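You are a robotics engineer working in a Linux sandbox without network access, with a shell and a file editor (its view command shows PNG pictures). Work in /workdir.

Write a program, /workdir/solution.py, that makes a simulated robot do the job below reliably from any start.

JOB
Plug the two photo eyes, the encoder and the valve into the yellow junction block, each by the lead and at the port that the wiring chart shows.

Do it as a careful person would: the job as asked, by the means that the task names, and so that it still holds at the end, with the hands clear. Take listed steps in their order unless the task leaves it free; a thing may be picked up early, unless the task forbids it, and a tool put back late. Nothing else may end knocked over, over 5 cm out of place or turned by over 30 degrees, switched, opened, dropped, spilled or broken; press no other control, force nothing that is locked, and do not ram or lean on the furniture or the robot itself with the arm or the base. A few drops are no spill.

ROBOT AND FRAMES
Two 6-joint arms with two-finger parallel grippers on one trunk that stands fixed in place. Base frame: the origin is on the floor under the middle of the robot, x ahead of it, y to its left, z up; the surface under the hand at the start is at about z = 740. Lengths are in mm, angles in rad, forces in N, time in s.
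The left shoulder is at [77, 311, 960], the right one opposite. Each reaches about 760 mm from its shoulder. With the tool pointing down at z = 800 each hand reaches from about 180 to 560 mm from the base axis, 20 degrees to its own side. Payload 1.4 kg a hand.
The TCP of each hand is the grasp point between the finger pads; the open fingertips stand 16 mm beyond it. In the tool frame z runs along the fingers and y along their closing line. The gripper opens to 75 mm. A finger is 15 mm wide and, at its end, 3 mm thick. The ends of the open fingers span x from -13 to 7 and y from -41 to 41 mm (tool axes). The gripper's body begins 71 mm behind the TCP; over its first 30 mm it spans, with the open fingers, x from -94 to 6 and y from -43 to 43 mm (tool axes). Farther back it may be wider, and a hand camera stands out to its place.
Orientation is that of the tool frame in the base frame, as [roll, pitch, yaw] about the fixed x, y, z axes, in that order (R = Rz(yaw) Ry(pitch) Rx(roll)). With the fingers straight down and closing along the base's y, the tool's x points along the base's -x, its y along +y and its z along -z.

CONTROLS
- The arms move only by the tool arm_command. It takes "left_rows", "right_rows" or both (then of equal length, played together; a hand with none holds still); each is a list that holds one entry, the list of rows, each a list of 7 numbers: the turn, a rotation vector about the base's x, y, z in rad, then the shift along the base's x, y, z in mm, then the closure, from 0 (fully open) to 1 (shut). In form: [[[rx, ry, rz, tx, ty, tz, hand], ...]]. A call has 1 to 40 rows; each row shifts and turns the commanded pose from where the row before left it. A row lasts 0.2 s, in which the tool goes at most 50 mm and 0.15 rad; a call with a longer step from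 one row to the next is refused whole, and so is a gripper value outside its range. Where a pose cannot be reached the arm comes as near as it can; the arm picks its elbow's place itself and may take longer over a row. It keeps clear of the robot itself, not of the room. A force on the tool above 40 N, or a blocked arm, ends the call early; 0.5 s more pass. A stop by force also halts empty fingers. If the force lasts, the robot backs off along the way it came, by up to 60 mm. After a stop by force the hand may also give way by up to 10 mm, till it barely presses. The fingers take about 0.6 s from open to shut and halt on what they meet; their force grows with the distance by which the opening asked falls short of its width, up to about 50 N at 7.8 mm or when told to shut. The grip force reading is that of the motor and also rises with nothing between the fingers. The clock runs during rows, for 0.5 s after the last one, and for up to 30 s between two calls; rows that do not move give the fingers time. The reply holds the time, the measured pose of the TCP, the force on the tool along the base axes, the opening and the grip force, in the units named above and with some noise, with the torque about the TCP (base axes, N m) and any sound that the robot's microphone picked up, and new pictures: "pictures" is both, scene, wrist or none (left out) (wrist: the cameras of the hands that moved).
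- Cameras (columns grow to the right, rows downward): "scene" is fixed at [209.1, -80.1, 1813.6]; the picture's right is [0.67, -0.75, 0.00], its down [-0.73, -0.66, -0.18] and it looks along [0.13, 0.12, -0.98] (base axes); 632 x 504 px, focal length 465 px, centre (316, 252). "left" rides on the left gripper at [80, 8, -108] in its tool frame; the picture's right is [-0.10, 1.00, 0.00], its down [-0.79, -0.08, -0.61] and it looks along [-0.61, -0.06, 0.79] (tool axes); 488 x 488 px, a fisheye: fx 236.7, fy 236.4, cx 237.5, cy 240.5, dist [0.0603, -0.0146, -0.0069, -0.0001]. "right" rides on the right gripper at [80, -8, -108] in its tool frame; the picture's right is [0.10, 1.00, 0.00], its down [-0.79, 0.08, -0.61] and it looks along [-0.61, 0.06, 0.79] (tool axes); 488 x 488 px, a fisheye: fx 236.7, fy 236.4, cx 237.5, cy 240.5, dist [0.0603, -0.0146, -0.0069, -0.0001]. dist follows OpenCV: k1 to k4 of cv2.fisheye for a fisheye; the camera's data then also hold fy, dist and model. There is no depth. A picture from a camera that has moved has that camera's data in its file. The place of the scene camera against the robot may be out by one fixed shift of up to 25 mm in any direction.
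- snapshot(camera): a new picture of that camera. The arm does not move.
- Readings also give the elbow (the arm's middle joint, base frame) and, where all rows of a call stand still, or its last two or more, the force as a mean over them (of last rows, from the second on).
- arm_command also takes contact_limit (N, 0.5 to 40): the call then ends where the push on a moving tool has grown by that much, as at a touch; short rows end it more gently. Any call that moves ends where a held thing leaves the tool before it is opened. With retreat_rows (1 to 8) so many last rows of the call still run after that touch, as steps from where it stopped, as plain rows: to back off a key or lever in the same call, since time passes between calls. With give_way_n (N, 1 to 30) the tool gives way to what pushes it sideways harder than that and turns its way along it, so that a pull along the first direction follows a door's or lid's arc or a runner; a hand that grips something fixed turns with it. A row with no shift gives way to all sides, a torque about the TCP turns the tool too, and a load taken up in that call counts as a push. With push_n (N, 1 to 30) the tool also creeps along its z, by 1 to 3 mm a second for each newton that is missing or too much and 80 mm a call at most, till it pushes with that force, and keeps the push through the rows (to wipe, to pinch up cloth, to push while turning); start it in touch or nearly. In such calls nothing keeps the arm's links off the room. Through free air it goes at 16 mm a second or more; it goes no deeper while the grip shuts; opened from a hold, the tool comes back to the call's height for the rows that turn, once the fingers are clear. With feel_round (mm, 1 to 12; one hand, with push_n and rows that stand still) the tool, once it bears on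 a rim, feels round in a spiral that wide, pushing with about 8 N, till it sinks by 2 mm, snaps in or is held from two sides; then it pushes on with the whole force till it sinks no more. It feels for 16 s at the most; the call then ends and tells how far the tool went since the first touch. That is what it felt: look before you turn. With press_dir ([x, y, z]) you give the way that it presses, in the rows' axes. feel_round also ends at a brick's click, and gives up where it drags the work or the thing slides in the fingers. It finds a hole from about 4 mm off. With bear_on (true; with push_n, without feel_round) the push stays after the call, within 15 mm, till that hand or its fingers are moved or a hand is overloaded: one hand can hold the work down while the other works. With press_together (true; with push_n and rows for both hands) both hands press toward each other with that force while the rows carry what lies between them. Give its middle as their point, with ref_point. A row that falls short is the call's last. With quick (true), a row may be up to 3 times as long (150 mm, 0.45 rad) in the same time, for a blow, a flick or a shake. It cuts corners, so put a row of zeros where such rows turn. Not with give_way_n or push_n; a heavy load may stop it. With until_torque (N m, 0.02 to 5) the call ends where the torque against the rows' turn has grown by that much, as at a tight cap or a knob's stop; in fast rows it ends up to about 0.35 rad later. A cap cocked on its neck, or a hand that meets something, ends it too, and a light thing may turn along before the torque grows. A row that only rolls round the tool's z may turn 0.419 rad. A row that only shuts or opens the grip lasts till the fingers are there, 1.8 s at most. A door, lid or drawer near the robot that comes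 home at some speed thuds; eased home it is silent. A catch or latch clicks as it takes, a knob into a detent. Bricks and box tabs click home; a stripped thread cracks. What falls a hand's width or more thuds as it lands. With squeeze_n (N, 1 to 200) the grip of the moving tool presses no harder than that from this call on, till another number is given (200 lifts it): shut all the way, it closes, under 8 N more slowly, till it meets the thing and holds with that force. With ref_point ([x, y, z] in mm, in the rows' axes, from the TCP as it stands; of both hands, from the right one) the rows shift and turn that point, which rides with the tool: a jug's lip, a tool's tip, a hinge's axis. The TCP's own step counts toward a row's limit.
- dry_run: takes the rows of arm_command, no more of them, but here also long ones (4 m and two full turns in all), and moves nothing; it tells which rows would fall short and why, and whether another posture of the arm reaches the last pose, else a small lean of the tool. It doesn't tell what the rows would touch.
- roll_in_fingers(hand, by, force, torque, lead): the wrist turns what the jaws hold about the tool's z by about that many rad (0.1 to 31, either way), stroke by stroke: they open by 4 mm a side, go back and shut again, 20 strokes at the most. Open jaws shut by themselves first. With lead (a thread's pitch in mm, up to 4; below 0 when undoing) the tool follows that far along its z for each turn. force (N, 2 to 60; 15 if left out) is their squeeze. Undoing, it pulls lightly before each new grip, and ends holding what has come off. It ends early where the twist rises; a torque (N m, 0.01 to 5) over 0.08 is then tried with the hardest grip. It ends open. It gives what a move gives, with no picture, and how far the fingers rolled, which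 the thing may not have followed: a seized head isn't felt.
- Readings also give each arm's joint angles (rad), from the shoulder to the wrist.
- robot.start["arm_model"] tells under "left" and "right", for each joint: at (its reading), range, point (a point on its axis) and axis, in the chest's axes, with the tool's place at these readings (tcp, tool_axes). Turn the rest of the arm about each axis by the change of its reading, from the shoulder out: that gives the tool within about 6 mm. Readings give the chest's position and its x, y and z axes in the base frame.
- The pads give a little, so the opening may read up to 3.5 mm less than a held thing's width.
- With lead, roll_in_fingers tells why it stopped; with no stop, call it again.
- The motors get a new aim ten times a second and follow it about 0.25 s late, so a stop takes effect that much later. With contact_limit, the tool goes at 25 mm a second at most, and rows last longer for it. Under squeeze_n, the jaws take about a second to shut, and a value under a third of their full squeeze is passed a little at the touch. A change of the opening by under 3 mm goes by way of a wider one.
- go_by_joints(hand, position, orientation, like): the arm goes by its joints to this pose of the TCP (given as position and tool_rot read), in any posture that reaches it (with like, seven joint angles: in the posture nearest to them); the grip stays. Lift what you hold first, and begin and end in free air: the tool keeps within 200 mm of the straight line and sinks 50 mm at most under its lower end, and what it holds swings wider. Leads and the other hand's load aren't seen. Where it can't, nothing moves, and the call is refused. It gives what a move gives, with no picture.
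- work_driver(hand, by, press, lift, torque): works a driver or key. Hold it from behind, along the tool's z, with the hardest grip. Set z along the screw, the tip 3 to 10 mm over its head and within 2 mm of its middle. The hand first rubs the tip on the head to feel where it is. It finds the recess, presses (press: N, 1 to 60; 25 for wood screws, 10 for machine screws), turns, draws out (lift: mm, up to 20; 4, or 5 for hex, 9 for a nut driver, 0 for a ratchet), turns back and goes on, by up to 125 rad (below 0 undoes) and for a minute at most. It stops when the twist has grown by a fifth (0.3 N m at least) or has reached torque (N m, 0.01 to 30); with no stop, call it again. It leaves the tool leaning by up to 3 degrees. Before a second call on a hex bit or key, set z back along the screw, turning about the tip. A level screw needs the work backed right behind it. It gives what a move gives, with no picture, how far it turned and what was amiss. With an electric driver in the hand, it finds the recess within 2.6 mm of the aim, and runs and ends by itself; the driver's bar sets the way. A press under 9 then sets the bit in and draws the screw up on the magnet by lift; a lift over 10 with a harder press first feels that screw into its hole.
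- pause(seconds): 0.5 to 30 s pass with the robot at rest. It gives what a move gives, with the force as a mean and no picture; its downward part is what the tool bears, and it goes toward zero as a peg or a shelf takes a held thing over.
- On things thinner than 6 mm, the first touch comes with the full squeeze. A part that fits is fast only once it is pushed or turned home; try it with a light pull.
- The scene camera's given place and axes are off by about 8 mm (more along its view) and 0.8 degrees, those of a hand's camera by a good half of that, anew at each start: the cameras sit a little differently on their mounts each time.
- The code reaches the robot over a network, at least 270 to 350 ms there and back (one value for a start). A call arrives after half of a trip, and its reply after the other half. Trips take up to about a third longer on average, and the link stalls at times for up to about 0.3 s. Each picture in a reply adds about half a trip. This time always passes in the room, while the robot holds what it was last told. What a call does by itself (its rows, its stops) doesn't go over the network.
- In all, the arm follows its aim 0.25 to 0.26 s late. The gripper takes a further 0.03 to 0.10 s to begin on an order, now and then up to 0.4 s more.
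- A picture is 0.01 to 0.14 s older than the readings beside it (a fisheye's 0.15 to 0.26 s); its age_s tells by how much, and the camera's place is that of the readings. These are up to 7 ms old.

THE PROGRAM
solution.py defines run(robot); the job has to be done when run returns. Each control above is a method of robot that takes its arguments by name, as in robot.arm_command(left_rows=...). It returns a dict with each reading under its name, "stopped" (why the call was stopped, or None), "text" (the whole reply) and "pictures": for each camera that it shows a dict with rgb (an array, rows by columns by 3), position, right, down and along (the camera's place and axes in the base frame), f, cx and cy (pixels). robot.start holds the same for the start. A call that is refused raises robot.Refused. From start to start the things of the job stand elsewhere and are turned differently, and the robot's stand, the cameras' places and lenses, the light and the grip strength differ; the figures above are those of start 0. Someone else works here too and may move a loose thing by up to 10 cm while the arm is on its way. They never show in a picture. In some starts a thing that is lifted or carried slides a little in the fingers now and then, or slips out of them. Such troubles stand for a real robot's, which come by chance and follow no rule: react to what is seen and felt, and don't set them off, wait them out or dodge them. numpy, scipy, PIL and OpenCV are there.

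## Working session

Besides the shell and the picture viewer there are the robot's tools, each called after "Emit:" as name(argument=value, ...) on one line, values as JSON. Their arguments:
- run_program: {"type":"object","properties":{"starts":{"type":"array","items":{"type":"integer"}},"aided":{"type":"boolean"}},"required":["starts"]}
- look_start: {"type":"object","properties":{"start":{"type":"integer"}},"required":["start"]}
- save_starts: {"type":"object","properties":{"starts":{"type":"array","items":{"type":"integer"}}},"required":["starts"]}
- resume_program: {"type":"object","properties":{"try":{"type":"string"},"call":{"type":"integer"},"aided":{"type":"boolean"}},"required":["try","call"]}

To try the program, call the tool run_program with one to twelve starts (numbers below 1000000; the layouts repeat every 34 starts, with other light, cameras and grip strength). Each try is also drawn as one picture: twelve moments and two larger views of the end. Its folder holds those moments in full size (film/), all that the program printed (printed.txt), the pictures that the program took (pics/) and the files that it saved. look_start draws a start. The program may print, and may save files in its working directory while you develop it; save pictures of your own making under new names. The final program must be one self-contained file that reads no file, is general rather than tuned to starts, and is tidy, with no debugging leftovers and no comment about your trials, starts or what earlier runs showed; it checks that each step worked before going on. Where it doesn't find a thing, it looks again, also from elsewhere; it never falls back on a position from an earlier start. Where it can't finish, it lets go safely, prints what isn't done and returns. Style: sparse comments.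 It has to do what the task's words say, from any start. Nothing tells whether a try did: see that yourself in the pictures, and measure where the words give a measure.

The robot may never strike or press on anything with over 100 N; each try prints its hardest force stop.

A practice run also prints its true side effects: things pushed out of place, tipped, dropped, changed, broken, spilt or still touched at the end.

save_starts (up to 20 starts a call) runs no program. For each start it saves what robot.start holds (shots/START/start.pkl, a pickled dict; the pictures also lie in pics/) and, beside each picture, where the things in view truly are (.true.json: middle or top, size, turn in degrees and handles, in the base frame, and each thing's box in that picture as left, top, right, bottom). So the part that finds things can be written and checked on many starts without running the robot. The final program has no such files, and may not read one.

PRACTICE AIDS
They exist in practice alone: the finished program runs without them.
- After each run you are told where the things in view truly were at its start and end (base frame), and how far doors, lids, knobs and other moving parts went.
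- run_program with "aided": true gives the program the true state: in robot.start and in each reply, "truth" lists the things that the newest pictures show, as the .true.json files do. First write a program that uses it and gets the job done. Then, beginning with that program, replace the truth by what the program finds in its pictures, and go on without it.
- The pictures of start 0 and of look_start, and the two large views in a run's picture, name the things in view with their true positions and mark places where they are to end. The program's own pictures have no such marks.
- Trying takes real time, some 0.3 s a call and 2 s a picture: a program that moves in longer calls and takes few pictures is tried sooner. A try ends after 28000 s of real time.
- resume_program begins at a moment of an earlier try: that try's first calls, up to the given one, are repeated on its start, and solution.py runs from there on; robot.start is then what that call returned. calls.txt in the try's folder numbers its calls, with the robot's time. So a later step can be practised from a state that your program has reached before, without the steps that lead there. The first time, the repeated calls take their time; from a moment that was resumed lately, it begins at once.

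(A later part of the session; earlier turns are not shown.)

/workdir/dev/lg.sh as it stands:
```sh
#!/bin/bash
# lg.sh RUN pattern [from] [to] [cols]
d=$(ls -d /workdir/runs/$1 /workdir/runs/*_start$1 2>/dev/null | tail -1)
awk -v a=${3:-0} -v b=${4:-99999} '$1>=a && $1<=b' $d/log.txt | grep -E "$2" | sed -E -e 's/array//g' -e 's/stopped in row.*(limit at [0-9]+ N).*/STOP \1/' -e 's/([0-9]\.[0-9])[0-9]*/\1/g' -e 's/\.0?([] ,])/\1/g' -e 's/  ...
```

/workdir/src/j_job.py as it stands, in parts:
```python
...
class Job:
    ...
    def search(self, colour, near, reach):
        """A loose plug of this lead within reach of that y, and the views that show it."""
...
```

```bash
cd /workdir; cat src/h_plan.py src/g_arm.py
```

```text
PAD = np.array([-2., 0, 9])  # where a held plug's axis crosses the pads
SLANT = 63  # degrees between the fingers and a plug that is to go into a socket
SLANTS = [SLANT, 75, 88, 102, 115]
LENGTH = 518  # of a lead, between the centres of its plugs
SEAT = 15  # height of a seated plug's centre over its socket
Rest = namedtuple('Rest', 'centre tip lean')


class Grasp(namedtuple('Grasp', 'arm slant flip lean neck skew cost', defaults=[0, 0, 0])):
    def pose(self, plug):
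        return grasp_pose(plug.centre, plug.tip, *self[1:6])


def grasp_pose(centre, tip, slant, flip, lean, neck=0, skew=0):
    """TCP, tool axes and the way out for holding a lying plug by its body or its neck. The fingers stand at slant
    to the plug, with the camera on the tip's side if flip is 1. The hand leans about the plug's axis and is
    skewed about the vertical, so that shutting it turns the plug."""
    slant, flip, lean, neck, skew = (np.asarray(v)[..., None] for v in (np.radians(slant), flip, np.radians(lean), neck, np.radians(skew)))
    hold = centre - np.where(neck, 27, 4.5) * tip
    tip = tip * np.cos(skew) + np.cross(Z, tip) * np.sin(skew)
    side = unit(np.cross(Z, tip))
    down = np.cross(side, tip) * np.cos(lean) + side * np.sin(lean)
    x, z = np.sin(slant) * flip * tip - np.cos(slant) * down, np.cos(slant) * flip * tip + np.sin(slant) * down
    R = np.stack([x, np.cross(z, x), z], -1)
    reach = (((FINGER - PAD) @ R.swapaxes(-1, -2)) * down[..., None, :]).sum(-1).max(-1, keepdims=True)
    depth = (6.7 - np.where(neck, 4.5, 8) * np.abs(np.sin(lean))) / np.cos(lean)
    return hold - R @ PAD + (depth - reach) * down, R, unit(R @ unit([82, 0, -117]) - down)


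def combine(*values):
    return [grid.ravel() for grid in np.meshgrid(*values, indexing='ij')]


def depth(ends, y):
    """How far back a lead with these ends lies at this y."""
    one, other = sorted(ends, key=lambda centre: centre[1])
    return np.interp(y, (one[1], other[1]), (one[0], other[0]))


class Room:
    """What the hands must keep clear of."""

    def __init__(self):
        self.leads, self.foot, self.seated = [], None, {}

    @property
    def solids(self):
        return PLATE + [part for name, colour in self.seated.items() for part in plug_model(colour, SOCKETS[name] + SEAT * Z)[2:]]

    def stalks(self):
        """Each seated plug with the stiff part of its cable, as a box."""
        return [(SOCKETS[name] - [9, 9, 0], SOCKETS[name] + [9, 9, 60]) for name in self.seated]

    def chart(self):
        foot = [] if self.foot is None else np.linspace(*self.foot, 6)
        return [(np.minimum(a, b) + .58 * low * X, np.maximum(a, b) + (195, 0, high))
                for a, b in zip(foot, foot[1:]) for low, high in ((0, 50), (50, 130), (130, 265))]

    def fixtures(self):
        parts = [(part.lo, part.hi) for part in PLATE if part.hi[2] - part.lo[2] > 5]
        return parts + [((-64, -359, 0), (64, 359, 10))] + self.stalks() + self.chart()

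    def arches(self):
        """The boxes within which cables arch from their seated plugs."""
        boxes = []
        for lead in self.leads:
            ys = [SOCKETS[name][1] for name in (lead.device, lead.port) if name in self.seated]
            if len(ys) == 2:
                boxes.append(((0, min(ys) - 25, -200), (210, max(ys) + 25, 210)))
            elif ys:
                ys.append(ys[0] + 150 * lead.side)
                boxes.append(((0, min(ys) - 10, -200), (65, max(ys) + 10, 145)))
        return boxes

    def pinch(self, ends):
        """Where a lead with these ends passes under a corner of the chart and the end on that side, or None."""
        for corner, other in (self.foot, self.foot[::-1]):
            outward = unit(corner - other)
            end = max(ends, key=lambda centre: centre @ outward)
            if 60 < (end - corner) @ outward < LENGTH - 60 and depth(ends, corner[1]) > corner[0] - 8:
                return corner - 80 * outward, end
        return None

    def lack(self, centres, radii):
        """By how much these balls would have to rise to pass over all that stands below them."""
        low, high = np.swapaxes(self.fixtures() + self.arches(), 0, 1)
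        beside = np.maximum(low - centres[..., None, :], centres[..., None, :] - high)[..., :2].max(-1)
        ground = np.where(beside < radii[:, None] + 15, high[:, 2], 10).max(-1)
        return (ground + 35 + radii - centres[..., 2]).max(-1)

    def clearance(self, p, R, width):
        centres, radii = place_balls(p, R, width)
        gaps = box_distance(centres, self.fixtures()) - radii
        gaps[..., 6:] = np.minimum(gaps, centres[..., 2] - radii)[..., 6:]
        gaps[..., :14] += 9
        return gaps.min(-1)

    def tangle(self, p, R):
        """How deep the hand reaches into the arches."""
        if not self.arches():
            return 0
        centres, radii = place_balls(p, R, 22)
        return np.maximum(radii - box_distance(centres, self.arches()), 0).max(-1)


def stance(room, arm, name, rise=50, back=0):
    """The best way for an arm to hold a plug in a socket, as the pose this far above and behind that, and its cost."""
    azimuths = np.arange(-75, 76, 5.)
    R = np.array([pitched(azimuth, SLANT) for azimuth in azimuths])
    p = SOCKETS[name] + (SEAT + 4.5) * Z - R @ PAD
    ready = p + rise * Z - back * R[..., 2]
    (low, margin), (high, above) = (arm.solve(at, R) for at in (p, ready))
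    pressing = arm.loaded(low, -17 * Z)
    cost = np.abs(azimuths) / 3 + 100 * np.maximum(.25 - np.min([margin, above, arm.true.margin(pressing)], 0), 0)
    cost += 3 * np.maximum(12 - room.clearance(np.array([p, ready]), R, 24).min(0), 0) + 2 * np.maximum(15 - arm.elbow_room([pressing, high]).min(0), 0)
    cost += 1000 * (margin < 0) + 2000 * (above < 0)
    k = cost.argmin()
    log('stance', name, arm.side, azimuths[k], cost[k])  # dev
    return (ready[k], R[k]), cost[k]


def good_stances(room, arms, name):
    options = {arm: stance(room, arm, name) for arm in arms}
    limit = np.clip(min(cost for _, cost in options.values()) + 8, 30, 1000)
    return {arm: pose for arm, (pose, cost) in options.items() if cost < limit}


def lookout(room, arms, name):
    """An arm and its pose for seeing a seated plug from the side."""
    options = {arm: stance(room, arm, name, 25, 38) for arm in arms}
    arm = min(arms, key=lambda arm: options[arm][1] + 10 * (arm.sign * SOCKETS[name][1] < 0))
    return (arm, *options[arm][0])


def grasp_costs(room, arm, centre, tip, slant, flip, lean, neck=0, skew=0):
    p, R, out = grasp_pose(centre, tip, slant, flip, lean, neck, skew)
    cost = np.where(neck, 35 + np.abs(lean) / 2, np.abs(lean) + 4 * np.maximum(np.abs(lean) - 22, 0)) + np.abs(skew) / 2
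    clearance = room.clearance(p, R, 22)
    cost = cost + 4 * np.maximum(14 - clearance, 0) + 30 * np.maximum(7 - clearance, 0) + room.tangle(p, R)
    go = np.flatnonzero(cost < 250)
    q, margin = arm.solve(p[go], R[go], rounds=25)
    go, q, margin = go[margin >= 0], q[margin >= 0], margin[margin >= 0]
    ok = (arm.solve(p[go] + 40 * out[go], R[go], q, 8)[1] >= 0) & (arm.elbow_room(q) > 10)
    extra = np.full(len(cost), np.inf)
    extra[go[ok]] = 100 * np.maximum(.1 - margin[ok], 0)
    return cost + extra


def best_grasps(room, arms, plug, slants, flips, necks, skews):
    """The grasps of a plug, each with its best lean, best first."""
    found, leans = [], np.arange(-60, 61, 5.)
    slant, flip, neck, skew, lean = combine(slants, flips, necks, skews, leans)
    for arm in arms:
        cost = grasp_costs(room, arm, plug.centre, plug.tip, slant, flip, lean, neck, skew) + np.abs(slant - 80) / 10 * (1 + 2 * neck)
        best = cost.reshape(-1, len(leans)).argmin(1) + np.arange(0, len(cost), len(leans))
        found += [Grasp(arm, slant[k], flip[k], lean[k], neck[k], skew[k], cost[k]) for k in best if np.isfinite(cost[k])]
    return sorted(found, key=lambda grasp: grasp.cost)


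def clutter(cams, colours, centres, tips):
    """What share of the bench around each lying plug these leads cover."""
    spots = np.array(patch(range(-50, 31, 8), range(-18, 19, 2)))
    P = centres[:, None] + spots[:, :1] * tips[:, None] + spots[:, 1:2] * np.cross(Z, tips)[:, None]
    P[..., 2] = 2
    values = np.array([np.max([sample(tone(cam, colour), cam.project(P)) for colour in colours], 0) for cam in cams])
    return (np.nan_to_num(np.fmin.reduce(values)) > .3).mean(1)


def resting_places(plug, cams, colours, anchor):
    """Places on the bench where the plug could be laid: centres, tips and costs."""
    x, y, bearing = combine([90, 105, 120, 140, 165], np.arange(-500, 501, 40), np.arange(45, 121, 15.))
    centres = np.tile(np.c_[x, y, np.full(len(x), 7.)], (2, 1))
    tips = heading(np.r_[bearing, -bearing])
    tail = (plug.centre - 300 * plug.tip if anchor is None else anchor) * [1, 1, 0]
    swing, twist = (np.degrees(np.arccos(np.clip((tips * way).sum(1), -1, 1))) for way in (unit(centres - tail), plug.tip))
    span = norm(centres - tail)
    cost = swing / 5 + twist / 10 + norm(centres - plug.centre) / 25 + 200 * clutter(cams, colours, centres, tips)
    cost += np.maximum(250 - span, 0) / 5 + np.maximum(span - (320 if anchor is None else 380), 0) / 4
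    return centres, tips, cost


def cheapest(options):
    cost, grasp, rest = min(options, key=lambda option: option[0], default=(np.inf, None, None))
    log('plan', cost, grasp and grasp.arm.side, grasp and np.array(grasp[1:]), rest and np.r_[rest.centre[:2], np.degrees(np.arctan2(rest.tip[1], rest.tip[0])), rest.lean])  # dev
    if not np.isfinite(cost):
        raise Trouble('the plug is out of reach')
    return grasp, rest


def carries(room, arms, plug, rests, costs, bias):
    """Ways to take a plug and lay it down at one of the rests, whose costs depend on the grasp."""
    for grasp in best_grasps(room, arms, plug, SLANTS, [1, -1], [0, 1], [0])[:16]:
        totals = costs(grasp)
        best = np.argsort(totals)[:60]
        centres, tips, leans = (values[best] for values in rests)
        totals = totals[best] + grasp_costs(room, grasp.arm, centres, tips, grasp.slant, grasp.flip, leans) / 2
        k = totals.argmin()
        yield totals[k] / 2 + grasp.cost * .7 + 5 + bias(grasp), grasp, Rest(centres[k], tips[k], leans[k])


def plan_slide(room, arms, plug, end, bias):
    """A grasp of the plug, and how to set it down at the end of its lane."""
    bearing, leans = combine([85, 95, 105, 115], np.arange(-40, 41, 10))
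    rests = Rest(np.tile(end, (len(leans), 1)), heading(bearing * np.sign(end[1])), leans)
    return cheapest(carries(room, arms, plug, rests, lambda _: np.abs(bearing - 92), bias))


def sweep(leading, trailing, start, side):
    """A way for a lead's leading plug that lifts the cable off the bench, draws the trailing plug straight to the
    start of its lane, and lays the cable down along the lane."""
    way, bend = unit((leading - trailing) * [1, 1, 0]), start - 50 * side * Y
    pull = np.clip(np.degrees(np.arctan2(trailing[0] - bend[0], max((bend - trailing)[1] * side, 100))), -15, 45)
    pivots = np.repeat([leading - LENGTH * way, bend], [4, 6], axis=0) * [1, 1, 0]
    bearings = np.r_[np.linspace(np.degrees(np.arcsin(-way[0])), pull, 4), np.linspace(pull, 0, 3), np.zeros(3)]
    rises = np.radians([12, 25, 38, 52, 52, 52, 50, 38, 25, 12])[:, None]
    return pivots + (LENGTH - 15) * (np.cos(rises) * heading(side * (90 + bearings)) + np.sin(rises) * Z)


def swing(centre, pivot):
    """A low way for a plug that draws its cable taut and swings it forward about the pivot."""
    radius, side = norm((centre - pivot)[:2]), np.sign(centre[1] - pivot[1])
    bearings = np.degrees(np.arcsin(np.linspace(pivot[0] - centre[0], np.clip(pivot[0] - 135, 80, .8 * radius), 6) / radius))
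    return pivot + (radius + np.linspace(0, 20, 6))[:, None] * heading(side * (90 + bearings)) + np.linspace(20, 50, 6)[:, None] * Z


def plan_pick(room, arms, inserting, plug, resting, bias):
    """A grasp of the plug and, unless it will do for the socket, where to set the plug down."""
    def costs(grasp):
        return place + (ready[grasp.arm] if turns_in_hand(grasp, inserting) else np.min([again, *(v + 30 for v in ready.values())], 0) + 30)

    options = [(grasp.cost + bias(grasp), grasp, None) for grasp in best_grasps(room, inserting, plug, [SLANT], [1], [0], [-20, -10, 0, 10, 20])]
    if min([option[0] for option in options], default=np.inf) > 25:
        centres, tips, place = resting()
        k, leans = combine(np.argsort(place)[:120], np.arange(-20, 21, 10))
        centres, tips, place = centres[k], tips[k], place[k]
        ready = {arm: 1.5 * grasp_costs(room, arm, centres, tips, SLANT, 1, leans) for arm in inserting}
        again = np.min([grasp_costs(room, arm, centres, tips, 100, 1, leans) for arm in inserting], 0) + 45
        options += carries(room, arms, plug, Rest(centres, tips, leans), costs, bias)
    return cheapest(options)


def turns_in_hand(grasp, inserting):
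    """Whether a plug fetched with this grasp can go on to its socket without being let go."""
    return grasp.arm in inserting and grasp.flip > 0 and not grasp.neck


STIFFNESS = np.array([250, 250, 300, 11, 11, 11]) * 1e3  # of the joints, N mm / rad
SLOP = np.array([.012, .012, .012, .04, .03, .03])  # usual errors of the joint readings
STAND = [((-300, -217, 0), (161, 217, 853))]  # the robot's own, in the base frame


def hand_balls(width):
    """Balls that fill the hand: x, y, z in the tool frame and radius. The first two are the fingertips."""
    finger = [(0, 2, 11, 5), (-2, 3.5, -2, 6), (-16, 3.5, -4, 5), (-2, 7, -22, 8), (-30, 7, -22, 7), (-8, 12, -50, 12), (-48, 12, -50, 12)]
    fingers = [(x, side * (y + width / 2), z, r) for x, y, z, r in finger for side in (1, -1)]
    body = [(x, y, z, 10) for x in (-84, -44, -4) for y in (-33, 0, 33) for z in (-81, -115, -150)]
    return np.array(fingers + body + [(84, 0, -114, 22), (40, 0, -115, 18), (-44, 0, -190, 45)])


def box_distance(P, boxes):
    """Distance of points from the nearest box (lowest and highest corner); negative within it."""
    low, high = np.swapaxes(boxes, 0, 1)
    beyond = np.maximum(low - P[..., None, :], P[..., None, :] - high)
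    return (norm(np.maximum(beyond, 0)) + np.minimum(beyond.max(-1), 0)).min(-1)


def place_balls(p, R, width):
    balls = hand_balls(width)
    return p[..., None, :] + balls[:, :3] @ R.swapaxes(-1, -2), balls[:, 3]


class Arm:
    """One arm. Its poses are in the plate's frame, as far as that is known, and its postures are joint readings.
    These lead to the pose by the chain 'true'; the links themselves, whose limits hold too, follow the chain 'body'."""

    def __init__(self, robot, side, origin):
        self.robot, self.side, self.sign = robot, side, 1 if side == 'left' else -1
        self.reply, self.heard, self.short, self.width = robot.start, '', False, 75
        self.chain = Chain(robot.start, side)
        self.true = self.body = self.chain.corrected(0, np.eye(3), origin)
        self.eye = Camera(robot.start['pictures'][side]).within(*self.reading[::-1])
        self.rest = self.chain.solve(np.array([260, 462. * self.sign, 975]), pitched(0, 0))[0]
        self.sightings = []

    def read(self, name):
        return self.reply[f'{self.side}_{name}']

    @property
    def reading(self):
        return np.array(self.read('position')), Rotation.from_euler('xyz', self.read('tool_rot')).as_matrix()

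    @property
    def q(self):
        q = np.array(self.read('joint angles'))[self.chain.real]
        (p, R), (at, axes, J, _) = self.reading, self.chain.forward(q)
        weight = np.array([1, 1, 1, 200, 200, 200.])
        return q + np.linalg.lstsq(J * weight[:, None], np.r_[p - at, rotvec(R @ axes.T)] * weight, 1e-2)[0]

    @property
    def pose(self):
        return self.true.forward(self.q)[:2]

    def solve(self, p, R, seed=None, rounds=40):
        """Postures for the poses, and how far each stays from the joints' limits; negative where it is out of reach."""
        q, ok = self.true.solve(p, R, seed, rounds)
        links, fine = self.body.solve(p, R, q, 12)
        return q, np.where(ok & fine, np.minimum(self.true.margin(q), self.body.margin(links)), -1)

    def nearest(self, p, R, seed=None):
        links = self.body.nearest(p, R, seed)
        return self.true.nearest(*self.body.forward(links)[:2], links)

    def send(self, steps, **options):
        rows = [[*map(float, step), 1 - self.width / 75] for step in steps]
        for k in range(0, len(rows), 40):
            try:
                self.reply = self.robot.arm_command(**{self.side + '_rows': [rows[k:k + 40]]}, **options)
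            except self.robot.Refused as refusal:
                raise Trouble(f'the {self.side} arm refused: {refusal}') from refusal
            count_call(self)  # dev
            self.heard += ' '.join(line for line in self.reply['text'].splitlines() if line.startswith('heard'))
            log_heard(self)  # dev
            self.short = 'out of reach' in self.reply['text']
            if self.reply['stopped']:
                raise Trouble(f'the {self.side} arm {self.reply["stopped"].split(" (the")[0]}')

    def grip(self, width):
        self.width = width
        self.send(np.zeros((3, 6)))

    def play(self, path, speed=45, start=None):
        """Moves through the postures, counted from the given one or from where the arm stands."""
        path = np.vstack([self.q if start is None else start, *path])
        fine = np.vstack([np.linspace(a, b, 20, endpoint=False) for a, b in zip(path, path[1:])] + [path[-1]])
        p, R = self.chain.forward(fine)[:2]
        cost = np.max([norm(np.diff(p, axis=0)) / speed, norm(rotvec(R[1:] @ R[:-1].swapaxes(1, 2))) / .003 / speed,
                       np.abs(np.diff(fine, axis=0)).max(1) / .13], 0)
        total = np.r_[0, np.cumsum(cost + 1e-9)]
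        at = np.linspace(0, total[-1], int(total[-1]) + 2)
        p, R = self.chain.forward(np.stack([np.interp(at, total, joint) for joint in fine.T], -1))[:2]
        self.send(np.c_[rotvec(R[1:] @ R[:-1].swapaxes(1, 2)), np.diff(p, axis=0)], **({'contact_limit': 25} if speed < 5 else {}))

    def line(self, p, R, speed=20, via=()):
        at, axes = self.pose
        points = np.array([at, *via, p])
        total = np.r_[0, np.cumsum(norm(np.diff(points, axis=0)) + 1e-9)]
        share = np.linspace(0, 1, 2 + int(total[-1] / 25))[1:]
        points = np.stack([np.interp(share * total[-1], total, values) for values in points.T], -1)
        self.play(self.nearest(points, turn(share[:, None] * rotvec(R @ axes.T)) @ axes, self.q), speed)

    def shift(self, by, speed=20):
        p, R = self.pose
        self.line(p + by, R, speed)

    def travel(self, goal, room, speed=45):
        """Goes to a posture over whatever stands between."""
        ends = np.array([self.q, goal])
        p, R = self.true.forward(np.linspace(*ends, 25))[:2]
        level = (p[:, 2] + room.lack(*place_balls(p, R, self.width))).max()
        p, R, rise = p[[0, -1]], R[[0, -1]], np.maximum(level - p[[0, -1], 2], 0)
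        self.play(self.nearest(p + rise[:, None] * Z, R, ends), speed)
        if rise[1] > 0 or self.short:
            self.play([goal], speed)

    def elbow_room(self, q):
        """How far the hand stays from the robot's stand."""
        centres, radii = place_balls(*self.chain.forward(q)[:2], 0)
        return (box_distance(centres, STAND) - radii).min(-1)

    def loaded(self, q, force):
        """The posture to ask for so that the soft arm stands at q and presses with this force."""
        return q + force @ self.true.forward(q)[2][..., :3, :] / STIFFNESS

    def look(self):
        self.send(np.zeros((1, 6)), pictures='wrist')
        return self.camera()

    def camera(self):
        cam = Camera(self.reply['pictures'][self.side]).at(self.eye.R, self.eye.t)
        cam.hidden = hand_mask(cam, max(self.read('grip_width'), 0))
        p, R = self.pose
        return cam.at(R @ self.eye.R, p + R @ self.eye.t)

    def tool(self, cam):
        """The pose of the tool that carries this camera."""
        R = cam.R @ self.eye.R.T
        return cam.t - R @ self.eye.t, R


def calibrate(arms, guess):
    """Fits the plate's place and turn and the joints' offsets to all sightings of the plate."""
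    def chains(x):
        return [arm.chain.corrected(offsets, turn(Z * x[3]), x[:3]) for arm, offsets in zip(arms, x[4:].reshape(2, 6))]

    def misfit(x):
        parts = [[(x[2] - BENCH_Z) / 2], x[4:] / np.tile(SLOP, 2)]
        for arm, chain in zip(arms, chains(x)):
            if arm.sightings:
                q, p, R = map(np.array, zip(*arm.sightings))
                at, axes = chain.forward(q)[:2]
                parts += [(at - p).ravel() / 2, rotvec(axes @ R.swapaxes(1, 2)).ravel() / .01]
        return np.concatenate(parts)

    x = least_squares(misfit, guess, loss='soft_l1', f_scale=2, x_scale=np.r_[np.ones(3), np.full(13, .003)], max_nfev=12).x
    for arm, chain in zip(arms, chains(x)):
        arm.true, arm.body = chain, arm.chain.corrected(0, turn(Z * x[3]), x[:3])
    return x
```

```bash
cd /workdir; cat dev/lgs.sh; cat dev/devlog.py; cat dev/vq.py; cat dev/ev2.py
```

```text
#!/bin/bash
/workdir/dev/lg.sh $1 "$2" $3 $4 400 | sed -E 's/^([0-9]+ search [a-z]+).* T /\1 T /; s/stopped in row/STOP/' | cut -c1-${5:-110}
import pickle, time
np.set_printoptions(precision=2, suppress=True, linewidth=250, legacy='1.25')
DEV = dict(cap=900, call=0, n=0, t=0, pic={}, dumps=[], t0=time.time())
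def count_call(arm):
    DEV['call'] += 1; DEV['t'] = arm.reply['time_s']
    if DEV['call'] == DEV['cap'] and 'job' in DEV: DEV['job'].patience = 0; say('CAP')
    first = arm.reply['text'].split('\n')[0]
    if not first.startswith('time_s'): log('  text:', arm.reply['text'].split('time_s')[0][:300].replace('\n', ' | '))
    extra = [l for l in arm.reply['text'].split('chest axes')[-1].split('\n')[1:] if l and not l.startswith(('truth', 'picture', 'stops so far'))]
    if extra: log('  tail:', ' | '.join(extra)[:300])
    if arm.reply.get('pictures'): DEV['pic'][arm.side] = DEV['call'], DEV['n']; DEV['n'] += 1
def log_heard(arm):
    for l in arm.reply['text'].splitlines():
        if l.startswith('heard') or 'out of reach' in l: log('  !!', l[:160])
def log(*a):
    with open('log.txt', 'a') as f: print('%d %.0f' % (DEV['call'], DEV['t']), *['%.2f' % x if isinstance(x, (float, np.floating)) else x for x in a], file=f)
def say(*a):
    log('###', *a); print(DEV['call'], *a)
def dump(tag, arm, cam, **more):
    more = {k: [tuple(p) for p in v] if k == 'plugs' else tuple(v) if k == 'prior' else v for k, v in more.items()}
    with open('dumps.pkl', 'ab') as f:
        pickle.dump(dict(tag=tag, side=arm.side, call=DEV['pic'][arm.side][0], npic=DEV['pic'][arm.side][1], R=cam.R, t=cam.t, f=cam.f, c=cam.c, k=cam.k, hidden=np.packbits(cam.hidden), q=arm.q, pose=arm.pose,
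                         eye=(arm.eye.R, arm.eye.t), width=arm.read('grip_width'), truth=arm.reply.get('truth'), **more), f)
def truths(job, arm, colour, near=None):
    T = [(np.array(t['centre']), t['tilt']) for t in arm.reply.get('truth') or [] if t['name'] == colour + ' plug']
    T = [((c - job.fit[:3]) @ turn(Z * job.fit[3]), c, tilt) for c, tilt in T]
    if near is not None: return 'T ' + ' '.join('%s %d' % (c, tilt) for p, c, tilt in T if norm(p - near) < 90)
    return 'T ' + ' '.join('%s %d' % (p.round(), tilt) for p, c, tilt in T)


import inspect as _i
_s=open('/workdir/src/e_spot.py').read()
if 'quota' in V: _s=_s.replace("min(900, (bulge > .12).sum())","min(2500, (bulge > .1).sum())")
if 'side' in V: _s=_s.replace("(contrast.mean(1) + contrast.min(1)) / 2","(contrast.mean(1) + np.minimum(contrast[:, :2].mean(1), contrast[:, 2:].min(1))) / 2")
if 'nut' in V: _s=_s.replace("np.minimum(.55 + np.nan_to_num(steel, nan=.5).mean(1), 1)","np.minimum(.3 + np.nan_to_num(steel, nan=.5).mean(1), 1)")
if 'six' in V: _s=_s.replace("len(found) < 4","len(found) < 6").replace("norm(centres - centres[k]) < 30] = 0","norm(centres - centres[k]) < 22] = 0")
if 'plate' in V: _s=_s.replace("plug.score - .1 * (abs(plug.centre[0]) < 50)","plug.score - .1 * (abs(plug.centre[0]) < 50) - .15 * (62 < plug.centre[0] < 71.5 and plug.centre[2] < 10 and abs(plug.centre[1]) < 359)")
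exec(_s)
"""ev2.py tag step [variants]: finder scores of true and false hits for black"""
exec(open('/workdir/dev/v.py').read().split("if __name__")[0])
np.set_printoptions(precision=2,suppress=True,linewidth=220)
tag,step,V=sys.argv[1],int(sys.argv[2]),sys.argv[3:]; colour=next((v for v in V if v in COLOURS),'black')
S=[s for s in pickle.load(open('/workdir/dev/set.pkl','rb')) if s[1]['tag']==tag and s[1]['colour'] in (None,colour)]
def hard(T): return any(n==colour and 30<c[0]<82 and abs(c[1])<370 and c[2]<25 for n,c,_ in T)
S=S[::step]+([s for k,s in enumerate(S) if k%step and hard(s[2])][::max(1,step//8)])
EXTRA=[corners((63,-359,0),(67,359,10))] if 'crev' in V else []
if 'for' in V:
    tone0=tone
    def tone(cam,c):
        if c=='steel': return tone0(cam,c)
        if (c,1) not in cam.tones: cam.tones[c,1]=np.where(np.max([tone0(cam,o) for o in COLOURS if o not in (c,'black')],0)>.5,np.nan,tone0(cam,c)).astype(np.float32)
        return cam.tones[c,1]
for v in V:
    if v.endswith('.py'): exec(open('/workdir/dev/'+v).read())
tr=[]; fa=[]; bad=[]; miss=[]; P=places((-150,400),(-620,620),3); t0=time.time()
for run,d,T in S:
    cam=camof(run,d); room=Room(); room.seated=d['seated']; mine=[c for n,c,tilt in T if n==colour]
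    shapes=[corners(*s) for s in room.stalks()]; cam=cam.without(shapes+FITTINGS+EXTRA if colour=='black' else shapes)
    if tag=='view': pl=P
    else:
        o=cam.t+cam.R[:,2]*230; c=min(mine,key=lambda c:norm(c-o),default=o); pl=places(*(c[:2,None]+[-120,120]),2)
    F=find_plugs([cam],colour,pl)
    def near(p,c): return norm(cam.at_height(cam.project(p.centre),c[2])-c)<(10 if tag=='view' else 8)
    for c in mine:
        uv=cam.project(c)
        if c[2]<22 and norm(c-cam.t)<(480 if tag=='view' else 300) and cam.shows(uv,30) and not sample(cv2.dilate(camof(run,d).hidden,np.ones((21,21))),uv[None])[0] and not sample(cam.hidden,uv[None])[0]:
            s=max([p.score for p in F if near(p,c)],default=0); tr.append((s,30<c[0]<82 and abs(c[1])<370))
            if s<.42: miss.append('%s/%d:%d,%d'%(run.split('/')[-1],d['call'],*c[:2]))
    f=max([p for p in F if not any(near(p,c) or norm(p.centre-c)<15 for c in mine) and norm(p.centre-cam.t)<520],key=lambda p:p.score,default=None); fa.append(f.score if f else 0)
    if f and f.score>.42: bad.append((round(float(f.score),2),'%s/%d:%d,%d'%(run.split('/')[-1],d['call'],*f.centre[:2])))
tr=np.array(tr); h=tr[:,1]>0
print(V,'true',(~h).sum(),np.percentile(tr[~h,0],[5,10,25,50]),'by plate',h.sum(),np.percentile(tr[h,0],[10,25,50,75]) if h.any() else '','false',len(fa),np.percentile(fa,[50,75,90,95,100]),'miss',len(miss),'bad',len(bad),'t',round(time.time()-t0))
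open('/workdir/dev/ev_miss.txt','w').write(' '.join(miss)); open('/workdir/dev/ev_bad.txt','w').write(' '.join(b[1] for b in sorted(bad)[::-1]))
```

```bash
cd /workdir; dev/lgs.sh 027_start4 'plan|###|hover|near|shut|held|!!|down' 25 330 210 | head -120
```

```text
28 plan 19.5 left [63 -1 0 0 0 11.5] [80 558 95 -20]
30 hover [97.8  187.5 7.5] [-0.1 0.9 0] 0.8
32 near [98.3 189.1 7.5] [-0.1 0.9 -0] 0.8 [22.6 0.7 -35.3] [-1.6 -0.3 0.4]
34 near [98.4 190.2 7.5] [-0.1 0.9 -0] 0.8 [8.5 0.1 -9.4] [-1.4 0.4 0.3]
36 near [98.9 190.3 7.5] [-0.1 0.9 -0] 0.8 [5.1 1.2 -6.2] [2.6 -1.1 0.2]
38 down [0.7 -0.7 -2.1] 2.2 [-2.5 0.1 1.5]
40 shut [0.1 -1 -1.1] 1 [-0 0.4 0] 12.8 [-3 0.9 5.1]
44 held [-5.8 -0.2 8.5] [-0.8 0 -0.4] 0.6 12.8
53 ### green carried
67 plan 46.9 left [63 1 20 0 -10 46.9] None
69 hover [84.7 37.6 7.6] [-0 -1  0] 0.8 [76.7 117.6 7.1] [-0.3 -0.9 -0] 0.4
71 near [86.1 39.2 7.6] [-0 -1 -0] 0.8 [24.3 -0 -36.4] [-2.3 1.3 0.1]
73 near [86.1 39.2 7.6] [-0 -1 -0] 0.8 [6.9 -1.7 -11.9] [-2.3 0.7 1.4]
75 near [85.1 38.6 7.6] [-0 -1 0] 0.8 [5.6 -1 -9.6] [0.9 -0.3 1.8]
77 down [3.2 -0.3 -2.8] 3.9 [-4.7 2.3 4.4]
79 shut [1.9 1.9 -1] 1 [-1.2 1.1 -0.2] 11.9 [-1.2 1.4 6.9]
83 held [1 -0.2 15.3] [0.8 -0 0.5] 0.8 11.9
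85 held [0.8 -0.2 15.7] [0.8 -0 0.5] 0.7 11.8
87 held [0.8 -0.1 15.7] [0.8 -0 0.5] 0.8 11.8
89 held [0.8 -0.3 15.7] [0.8 -0 0.5] 0.7 11.8
91 held [0.8 -0.2 15.6] [0.8 -0 0.5] 0.7 11.8
95 held [0.8 -0.2 15.6] [0.8 -0 0.5] 0.8 11.8
96 !! heard: snap
97 held [0.7 -0.3 15.7] [0.8 -0 0.5] 0.7 11.8
100 ### green A in
124 plan 46.5 right [88 1 0 0 0 26.4] [125 -558 -105 30]
128 hover [34.7 -134.7 17.1] [-0.8 -0.4 0] 0.5 [65.9 -115.2 6.8] [0.7 0.7 -0] 0.3
130 near [34.5 -133.1 17.1] [-0.9 -0.4 -0] 0.7 [13.5 -2.6 -38.3] [-0.5 0.1 0.4]
132 near [34 -133.3 17.1] [-0.9 -0.4 0] 0.8 [7.9 -0.4 -21.1] [-2.2 -1.8 9.5]
134 near [31.7 -133.3 17.1] [-0.8 -0.4 0] 0.8 [6.1 -0.8 -18.9] [0.1 -1.6 23.2]
136 down [9.1 3 -10.6] 10.9 [-1.6 -0.4 38.6]
138 ### the right arm STOP limit at 40 N
152 plan 83 right [88 1 0 0 0 25] [125 -558 -105 30]
156 hover [34.3 -135  17.1] [-0.8 -0.4 -0] 0.6
158 near [33.9 -133 17.1] [-0.8 -0.4 -0] 0.8 [13.6 -1.1 -39.3] [-2.9 -0.3 -0.3]
160 near [33.5 -133.4 17.1] [-0.9 -0.4 0] 0.9 [8.9 0.4 -20.7] [-0.8 -1.6 11.7]
162 near [32.4 -134.9 17.1] [-0.8 -0.4 0] 0.8 [8.1 0.9 -18.8] [-0.9 -0.2 23.1]
164 down [10.6 4.4 -10.6] 10.9 [0.7 0.3 39.1]
166 ### the right arm STOP limit at 42 N
175 plan 84.7 right [88 1 15 1 0 79.8] [125 -558 -105 30]
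177 hover [34.4 -134.5 17.3] [-0.8 -0.4 0] 0.5
179 near [34.4 -135.1 17.3] [-0.8 -0.4 -0] 0.7 [12.3 1.1 -38.6] [-2.6 -0.8 -0.2]
181 near [35.6 -135.9 17.3] [-0.8 -0.4 -0] 0.7 [4.3 0.9 -12.6] [0.6 1.2 -0.3]
183 near [35.3 -135.5 17.3] [-0.8 -0.4 -0] 0.8 [2.7 -1.5 -9.9] [-2.5 0.3 0]
185 down [-1.9 -0.4 -0.1] 0.2 [-2.9 -0.2 1.5]
187 shut [-2.3 0.5 1] -1.1 [-0.1 -0 0.1] 4.7 [-1.2 -0.1 3.6]
191 held [17.3 0.4 12.8] [1 -0 0] 0.3 4.8
200 ### black carried
213 plan 26.3 left [63 -1 0 0 0 11.4] [125 558 105 -20]
216 hover [93.2 254.5 7.2] [0 1  -0] 0.8
216 plan 24.3 left [88 -1 -5 0 0 18.4] [125 558 95 -20]
219 hover [94.3 253.5 7.4] [0.1 0.9 -0] 0.8
221 near [94.3 255 7.4] [0.1 0.9 -0] 0.7 [14.3 -0.1 -37.9] [-2.3 -0.2 0]
223 near [93.6 255.8 7.4] [0.1 0.9 -0] 0.8 [5.4 1.8 -10.4] [1.8 -1.1 -0.2]
225 near [92 255.6 7.4] [0.2 0.9 -0] 0.6 [4.4 -2.9 -10.6] [-1.7 0.4 -0.6]
227 down [0.1 0 -0.1] 0.1 [1.6 -0.8 4.3]
229 shut [-0.1 3.4 0.9] -1.2 [-0.6 0 -0.4] 12 [-0.4 0.4 7]
233 held [-6.4 -0.9 11.9] [-1 -0 -0] 0.5 12.0
234 !! heard: pop
242 ### orange carried
256 plan 57.5 left [63 1 20 0 0 57.5] None
259 hover [106.5  38 7.1] [-0 -1  -0] 0.8 [104 139.7 7.2] [-0.5 -0.8 0] 0.4
261 near [108 40.2 7.1] [-0.1 -1 -0] 0.9 [24.1 0.6 -33] [-1 0.3 0.6]
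263 near [107.6 40.5 7.1] [-0.1 -0.9 -0] 0.9 [6 -0.9 -12.3] [-0.6 -0.3 0.2]
265 near [107.8 40.4 7.1] [-0.1 -0.9 0] 0.9 [4.5 0.7 -8.2] [-2.6 1.3 0.4]
267 down [4.6 0 -3] 4.5 [-3.4 3 4.7]
269 shut [3.1 2 -1.2] 1.7 [-0.8 1.6 0] 11.8 [-3.6 1.2 5.9]
273 held [0.1 -0.3 14.3] [0.8 -0 0.4] 0.8 11.8
276 held [0 -0.1 14.6] [0.8 -0 0.4] 0.8 11.8
278 held [-0.1 -0 14.6] [0.8 -0 0.4] 0.7 11.8
280 held [0.1 -0 14.6] [0.8 -0 0.4] 0.7 11.8
282 held [0.1 -0 14.7] [0.8 -0 0.4] 0.8 11.8
284 held [-0 -0.1 14.7] [0.8 -0 0.4] 0.8 11.8
286 held [0 -0 14.7] [0.8 -0 0.4] 0.8 11.8
290 held [-0 -0.1 14.6] [0.8 -0 0.4] 0.8 11.8
292 !! heard: snap
293 held [0.1 -0.1 14.6] [0.8 -0 0.4] 0.8 11.7
296 ### orange C in
311 plan 58 right [115 -1 40 1 0 66.5] [80 -558 -95 20]
314 hover [256.5 -323.4 7.9] [-0 -1  0] 0.6
316 near [258.2 -332.3 7.9] [-0.1 -0.9 0] 0.6 [9.6 -3.4 -44.1] [-2.9 0.9 0.2]
318 near [258.8 -335.3 7.9] [-0.1 -0.9 0] 0.5 [2.2 -1.6 -15.8] [-3 -0.9 0.6]
320 near [258.3 -335.3 7.9] [-0.1 -0.9 0] 0.5 [1.2 -0.7 -10.5] [-1.5 1.1 0.9]
322 down [-3.4 -0.1 -4.1] 3.9 [0.8 0.1 1.5]
324 shut [-2 -6.6 -1.8] -2.3 [-1 0.1 -0.5] 0.2 [-1.8 0.9 4.4]
328 held [-16.4 0.1 23.5] [-0.9 -0 0.4] 0 0.2
328 ### the purple plug has slipped
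```

```bash
cd /workdir; python3 dev/v.py 027_start4 3 1 128 132 134 316 320 324; cat src/c_model.py | sed -n 1,10p; cat src/d_plate.py
```

```text
# colour of each material: log brightness, log blue/red, log green/magenta
LOOKS = dict(unknown=(0, 0, 0), table=(-.1, .42, .03), steel=(0, .03, 0), yellow=(0, -1.3, .5), navy=(-.95, .4, 0),
             black=(-1.1, 0, 0), red=(-.5, -1, -.55), blue=(-.2, 1.1, -.1), label=(.25, 0, 0), brass=(-.2, -.7, .15),
             hole=(-.8, 0, 0), green=(-.3, .35, .6), orange=(-.05, -1.2, -.1), purple=(-.5, .5, -.6))
MATS = list(LOOKS)
LOOK = np.array([LOOKS[m] for m in MATS], float)
SPREAD = np.array([.35, .12, .08])


def features(rgb):
# Plate frame: x across the plate (away from the robot), y along it, z up from the bench; mm.
SOCKETS = {name: np.array(p) for name, p in {
    **{port: (10.6, 95 - 38 * k, 41.2) for k, port in enumerate('ABCDEF')},
    'near eye': (10.5, 295, 53.6), 'far eye': (10.5, 200, 53.6),
    'encoder': (20.6, -200, 71.5), 'valve': (26.4, -295, 53.6)}.items()}


def plate_model():
    parts = [Box('steel', (-64.1, 64.1), (-358.9, 358.9), (9.9, 10)), Box('yellow', (-27, 27.5), (-124.2, 124.2), (10, 33.2))]
    for x, y, z in SOCKETS.values():
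        parts += [Cyl('steel', 2, (x, y), 9.3, (z - 8.5, z - 6)), Cyl('steel', 2, (x, y), 7.7, (z - 6, z)),
                  Cyl('hole', 2, (x, y), 2.9, (z - .1, z + .05))]
    for y in (295, 200, -200, -295):
        parts.append(Box('label', (-59.6, -41.6), (y - 37, y + 37), (10, 10.1)))
    for y in (295, 200):
        parts += [Box('navy', (-24, 24.8), (y - 11.5, y + 11.5), (10.4, 45)), Cyl('green', 2, (-15.6, y), 1.8, (45, 45.5))]
        parts += [Cyl('red', 0, (y, z), 4.8, (-24.8, -24)) for z in (19.4, 33.5)]
    parts += [Box('steel', (-1.4, 4.4), (-225.7, -174.3), (10, 61.3)), Box('steel', (-27.5, -1.4), (-225.7, -174.3), (10, 11.9)),
              Cyl('black', 0, (-200, 34.5), 24.6, (4.4, 33.8)), Box('black', (4.4, 32.1), (-210.4, -189.6), (34.5, 63.1)),
              Box('steel', (-33.6, 10.8), (-306.8, -283.2), (12, 37.7)), Box('black', (10.8, 40.7), (-307.5, -282.5), (11, 45))]
    for x in (-23.4, -5.4):
        parts += [Cyl('brass', 2, (x, -295), 5.5, (37.7, 44.8)), Cyl('blue', 2, (x, -295), 4.7, (44.8, 47.8))]
    return parts


def plug_model(colour, centre=(0, 0, 0)):
    """A plug standing on its pin."""
    at, z = centre[:2], centre[2]
    parts = [Cyl('steel', 2, at, 1.3, (z - 23.8, z - 22.3), 2.4), Cyl('steel', 2, at, 2.4, (z - 22.3, z - 15)),
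             Cyl('steel', 2, at, 6.8, (z - 15, z - 7)), Cyl(colour, 2, at, 6.3, (z - 7, z + 14.3)), Cyl(colour, 2, at, 4, (z + 14.3, z + 25), 2.4)]
    for part in parts:
        part.density = 2
    return parts


PLATE = plate_model()
BENCH = [Box('table', (-100, 300), (-480, 480), (-20, 0))]
FITTINGS = [corners(part.lo - 1, part.hi + 1) for part in PLATE[1:]]
```

View /workdir/view/a.png

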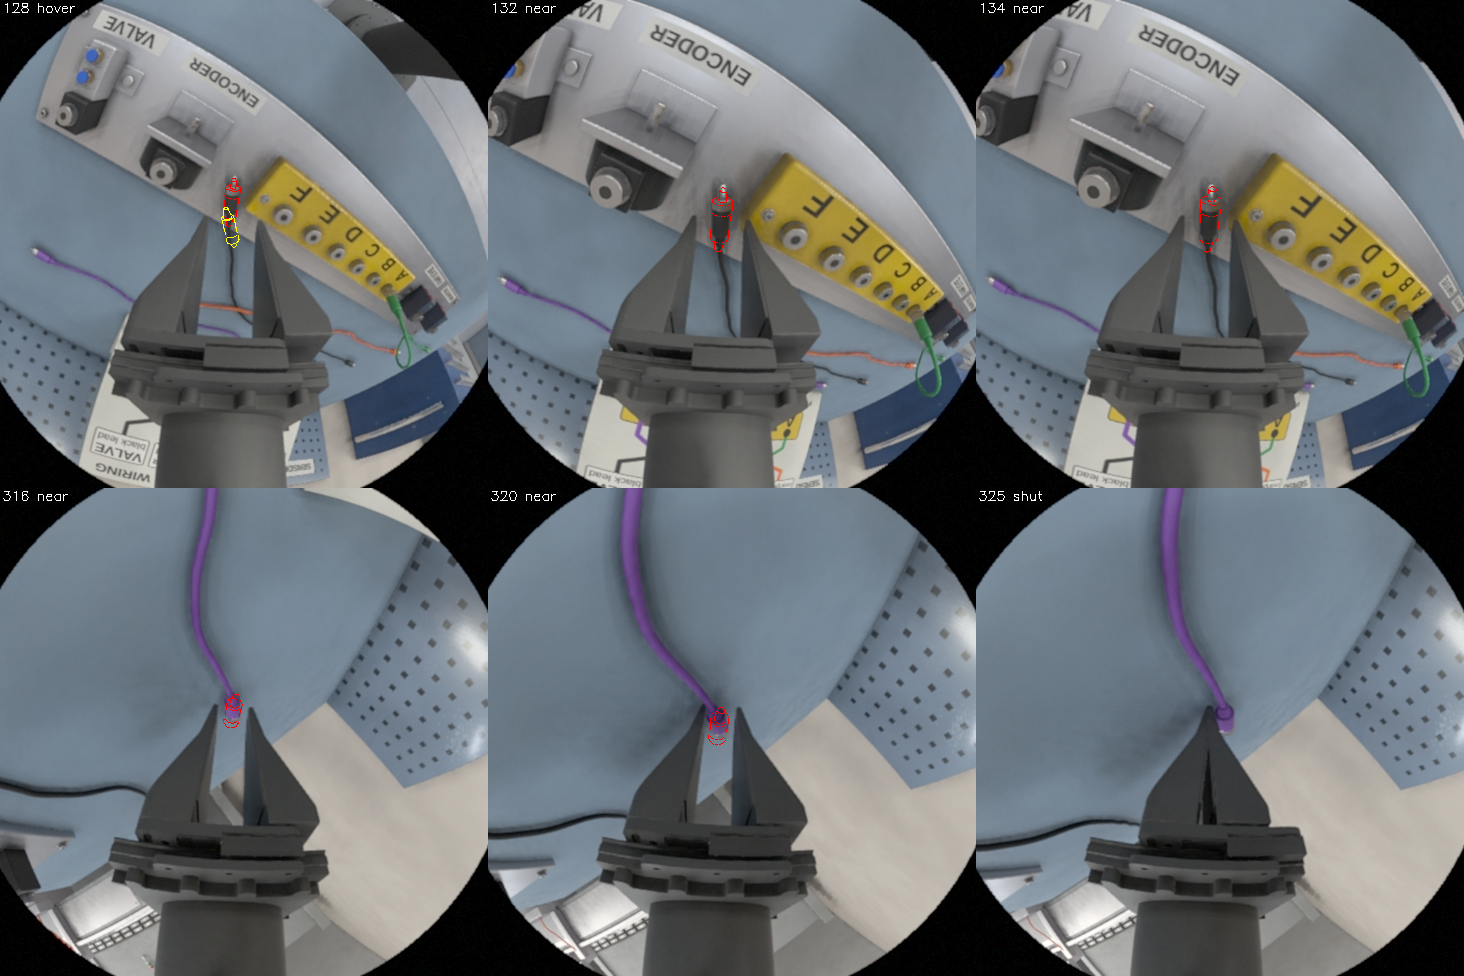

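```bash
cd /workdir; dev/lgs.sh 027_start4 'plan|###|hover|near|shut|held|!!|down|^[0-9]+ [0-9]+ +T' 329 620 120 | grep -v '^$' | head -130
```

```text
340 plan 96.7 right [115 -1 50 1 0 71.5] [80 -558 -95 20]
343 hover [286 -329.7  8] [-0 -1  0] 0.7
345 near [289.2 -334.3 8] [-0 -1 0] 0.6 [5.7 -2.6 -44.8] [-2.8 0.2 1.7]
347 near [291.6 -346.6 8] [-0 -1 -0] 0.6 [12.4 0.6 -22.1] [-3.2 0.2 1.6]
349 near [298.1 -359 8] [-0.1 -0.9 0] 0.4 [8.9 -2.8 -22] [0.6 0.9 1.2]
351 down [-10.1 -10.4 -20.6] 6.7 [5.2 0.2 0.1]
353 shut [-9.8 -20 -19.1] -1.5 [2.9 0.1 -1.3] 0 [-1.4 0.3 3.7]
354 T [786 -440 747] 90
357 held [-17 -0.4 23.6] [-0.9 -0 0.4] 0.1 0.0
357 ### the purple plug has slipped
369 plan 147.7 right [115 -1 55 1 0 81.8] [80 -558 -95 20]
372 hover [296.2 -349 7.6] [-0.1 -0.9 0] 0.7
374 near [298.5 -353.5 7.6] [-0.1 -0.9 0] 0.6 [7.1 -0.4 -43.9] [-2.2 0.4 0.7]
376 near [298.6 -362.2 7.6] [-0.1 -0.9 0] 0.5 [7.5 -1.1 -19.6] [-3.1 0.4 0.8]
378 near [302.6 -361.8 7.6] [-0.1 -0.9 0] 0.5 [-0.4 -0.1 -14] [-0.8 1.1 1.8]
380 down [-3.8 -0.3 -11.1] 6.4 [2 0.6 1.3]
382 shut [-3 -9.4 -9.5] -2 [0.8 0.3 -0.3] 0 [-1.7 0.5 3.7]
383 T [808 -440 747] 90
386 held [-17.2 -0 23.5] [-0.9 -0 0.4] 0 0.0
386 ### the purple plug has slipped
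398 plan inf None None None
398 ### the plug is out of reach
414 plan inf None None None
414 ### the plug is out of reach
420 plan inf None None None
420 ### the plug is out of reach
424 plan inf None None None
424 ### the plug is out of reach
430 plan inf None None None
430 ### the plug is out of reach
446 plan inf None None None
446 ### the plug is out of reach
452 plan inf None None None
452 ### the plug is out of reach
458 plan inf None None None
458 ### the plug is out of reach
464 plan inf None None None
464 ### the plug is out of reach
477 plan 138.2 left [75 -1 -50 1 0 88.2] [140 220 90 -20]
480 hover [245 176.2 7.6] [-0.1 0.9 -0] 0.8
482 near [244.8 177.1 7.6] [-0.1 0.9 -0] 0.8 [17.9 1.5 -36.1] [-2.4 0.1 0.7]
484 near [245.8 178.2 7.6] [-0.1 0.9 -0] 0.8 [6 0.9 -11.9] [-2.5 0.7 0.7]
486 near [247.9 180.2 7.6] [0 1 -0] 0.8 [7 -2.6 -7.3] [-1.5 0 0.7]
488 down [1.4 -5.6 0.1] 4.5 [-2.8 0.5 2.1]
490 shut [0.9 -2.3 1.3] 1 [0.5 0.4 -0] 4.7 [-2.4 0.4 6.7]
491 T [745 75 747] 90
494 held [-25.1 -2.2 5.7] [-0.9 -0 -0.2] 0.2 4.4
494 ### the purple plug has slipped
506 plan 181.5 left [115 1 -50 1 0 91.9] [140 220 90 -20]
509 hover [255.7 170.4 7.3] [0 1  -0] 0.9
511 near [255.6 168.6 7.3] [0 1 -0] 0.9 [6.6 0.2 -41.5] [-2.2 0.7 0.7]
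513 near [255.6 167.5 7.3] [0 1 -0] 0.9 [0.8 -0.9 -16] [-3 1.7 1.2]
515 near [255.5 169.1 7.3] [0 1 -0] 0.9 [0.2 1.8 -9.1] [-3.1 1.3 2.4]
517 down [0.4 2.9 -0.3] 2.3 [-9.6 4.6 9.2]
519 shut [1.4 -2 1.3] -2.7 [-0.1 0.4 0.4] 1.9 [-5.2 2.3 9.5]
520 T [747 77 748] 94
523 held [33.4 -2.6 0.1] [0.9 -0 -0.4] 0.7 2.0
529 ### purple fetched
533 plan 74.2 left [63 -1 -15 0 0 16.7] [120 300 105 -10]
536 hover [137.8 228.8 7.4] [0 1  0] 0.9
538 near [137.8 230.3 7.4] [0 1 0] 0.9 [20.5 0.1 -35.2] [-2 1.1 -0.4]
540 near [137.9 230.3 7.4] [-0 1 0] 0.9 [8 -1.1 -11.1] [-1.7 -0.4 0.4]
542 near [138.5 230.3 7.4] [-0 1 -0] 0.9 [4.8 1.2 -7.4] [2.5 -0.1 -1.3]
544 down [1.4 -1 -1.8] 2.4 [-2.9 0.6 3]
546 shut [0.5 0.2 -0] 0.2 [-0.3 0.2 -0.2] 12 [1.9 -0.5 5.2]
547 T [630 129 747] 90
550 held [-7.2 -0.1 10.1] [-0.8 0 -0.4] 0.6 12.0
556 ### purple fetched
560 plan 64.9 left [75 -1 0 0 0 6] [120 300 105 -10]
563 hover [119.8 302.6 7.6] [-0.2 0.9 0] 0.8
565 near [120.2 303.3 7.6] [-0.2 0.9 0] 0.9 [17 -0.2 -35] [-0.7 -0.9 -1.1]
567 near [120.1 303.9 7.6] [-0.2 0.9 0] 0.8 [6.1 1.2 -11.3] [1 0.1 0.6]
569 near [120.3 304.1 7.6] [-0.1 0.9 0] 0.8 [3.8 0.4 -8.7] [2.1 -0.6 -1.2]
571 down [0.7 -0.2 -0.5] 0.7 [-5.6 0.7 3.5]
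573 shut [0.1 0.9 0.2] -0.2 [-0.1 0.8 0] 12.5 [2.6 0 6.3]
574 T [612 201 747] 90
577 held [-4.9 -0.3 9.3] [-0.9 0 -0.2] 0.6 12.4
583 ### purple fetched
587 plan 63.9 left [75 -1 -5 0 0 8.8] [120 300 105 -10]
590 hover [122.8 301.8 7.7] [-0.2 0.9 0] 0.8
592 near [123.1 301.7 7.7] [-0.3 0.9 0] 0.9 [16.5 1.9 -34.8] [0.8 0 0.3]
594 near [122.5 302.1 7.7] [-0.3 0.9 0] 0.9 [6.6 -1.8 -12.6] [-0.4 0.5 -0.4]
596 near [122.8 301 7.7] [-0.3 0.9 0] 0.8 [2.2 1 -7.8] [3 -0.2 0.3]
598 down [-0.1 0.5 -0.9] 0.8 [-1.6 0.6 4.2]
600 shut [0 4.9 0.4] -0.8 [-1.3 0.7 -0.4] 12.3 [-0.2 1.1 8.4]
601 T [610 199 747] 90
604 held [-6 -0.3 9.6] [-0.9 0 -0.2] 0.7 12.3
610 ### purple fetched
```

```bash
cd /workdir; for r in runs/02[4-7]_start*; do grep -H -E ' plan ' $r/log.txt | awk -v r=$r '{print r, $0}' ; done | python3 -c "
import sys,re
for l in sys.stdin:
    m=re.search(r'(\d+) \d+ plan ([\d.]+) (\w+) \[([^\]]*)\]',l)
    if not m: continue
    g=[float(x) for x in m.group(4).split()]
    if g[3]==1: print(l.split()[0][5:], m.group(1), m.group(3), g[:3], g[5])
"
```

```text
024_start38 115 right [115.0, -1.0, 45.0] 68.0
024_start38 144 right [88.0, 1.0, 55.0] 73.3
025_start0 399 right [102.0, -1.0, -10.0] 46.6
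025_start0 404 right [102.0, -1.0, -10.0] 46.6
025_start38 145 right [102.0, 1.0, -5.0] 50.86
025_start38 285 right [75.0, 1.0, 45.0] 59.25
025_start38 892 left [115.0, 1.0, 0.0] 150.6
025_start39 151 right [75.0, 1.0, 35.0] 54.0
025_start39 181 right [88.0, 1.0, 30.0] 52.4
025_start39 389 right [88.0, 1.0, 10.0] 42.75
025_start39 418 right [75.0, -1.0, 0.0] 37.4
025_start39 547 right [88.0, 1.0, 45.0] 59.9
025_start39 593 right [88.0, 1.0, 10.0] 42.4
025_start40 163 right [75.0, 1.0, 5.0] 63.85
025_start40 320 right [75.0, 1.0, 35.0] 54.0
025_start46 684 right [88.0, -1.0, 45.0] 59.9
025_start57 322 right [75.0, 1.0, -30.0] 53.75
025_start57 348 right [102.0, -1.0, -50.0] 66.6
025_start57 439 right [115.0, -1.0, -20.0] 55.5
027_start23 28 left [115.0, 1.0, -50.0] 73.1
027_start23 355 left [63.0, -1.0, -25.0] 55.46
027_start25 140 right [88.0, 1.0, 15.0] 44.9
027_start26 29 right [88.0, 1.0, 45.0] 59.9
027_start26 633 right [102.0, 1.0, 5.0] 105.6
027_start4 175 right [88.0, 1.0, 15.0] 79.83
027_start4 311 right [115.0, -1.0, 40.0] 66.51
027_start4 340 right [115.0, -1.0, 50.0] 71.53
027_start4 369 right [115.0, -1.0, 55.0] 81.81
027_start4 477 left [75.0, -1.0, -50.0] 88.22
027_start4 506 left [115.0, 1.0, -50.0] 91.92
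027_start4 769 right [102.0, -1.0, -5.0] 133.87
027_start4 793 right [63.0, 1.0, -5.0] 118.73
027_start9 158 right [88.0, -1.0, 35.0] 54.9grep: runs/026_start39/log.txt: No such file or directory
```

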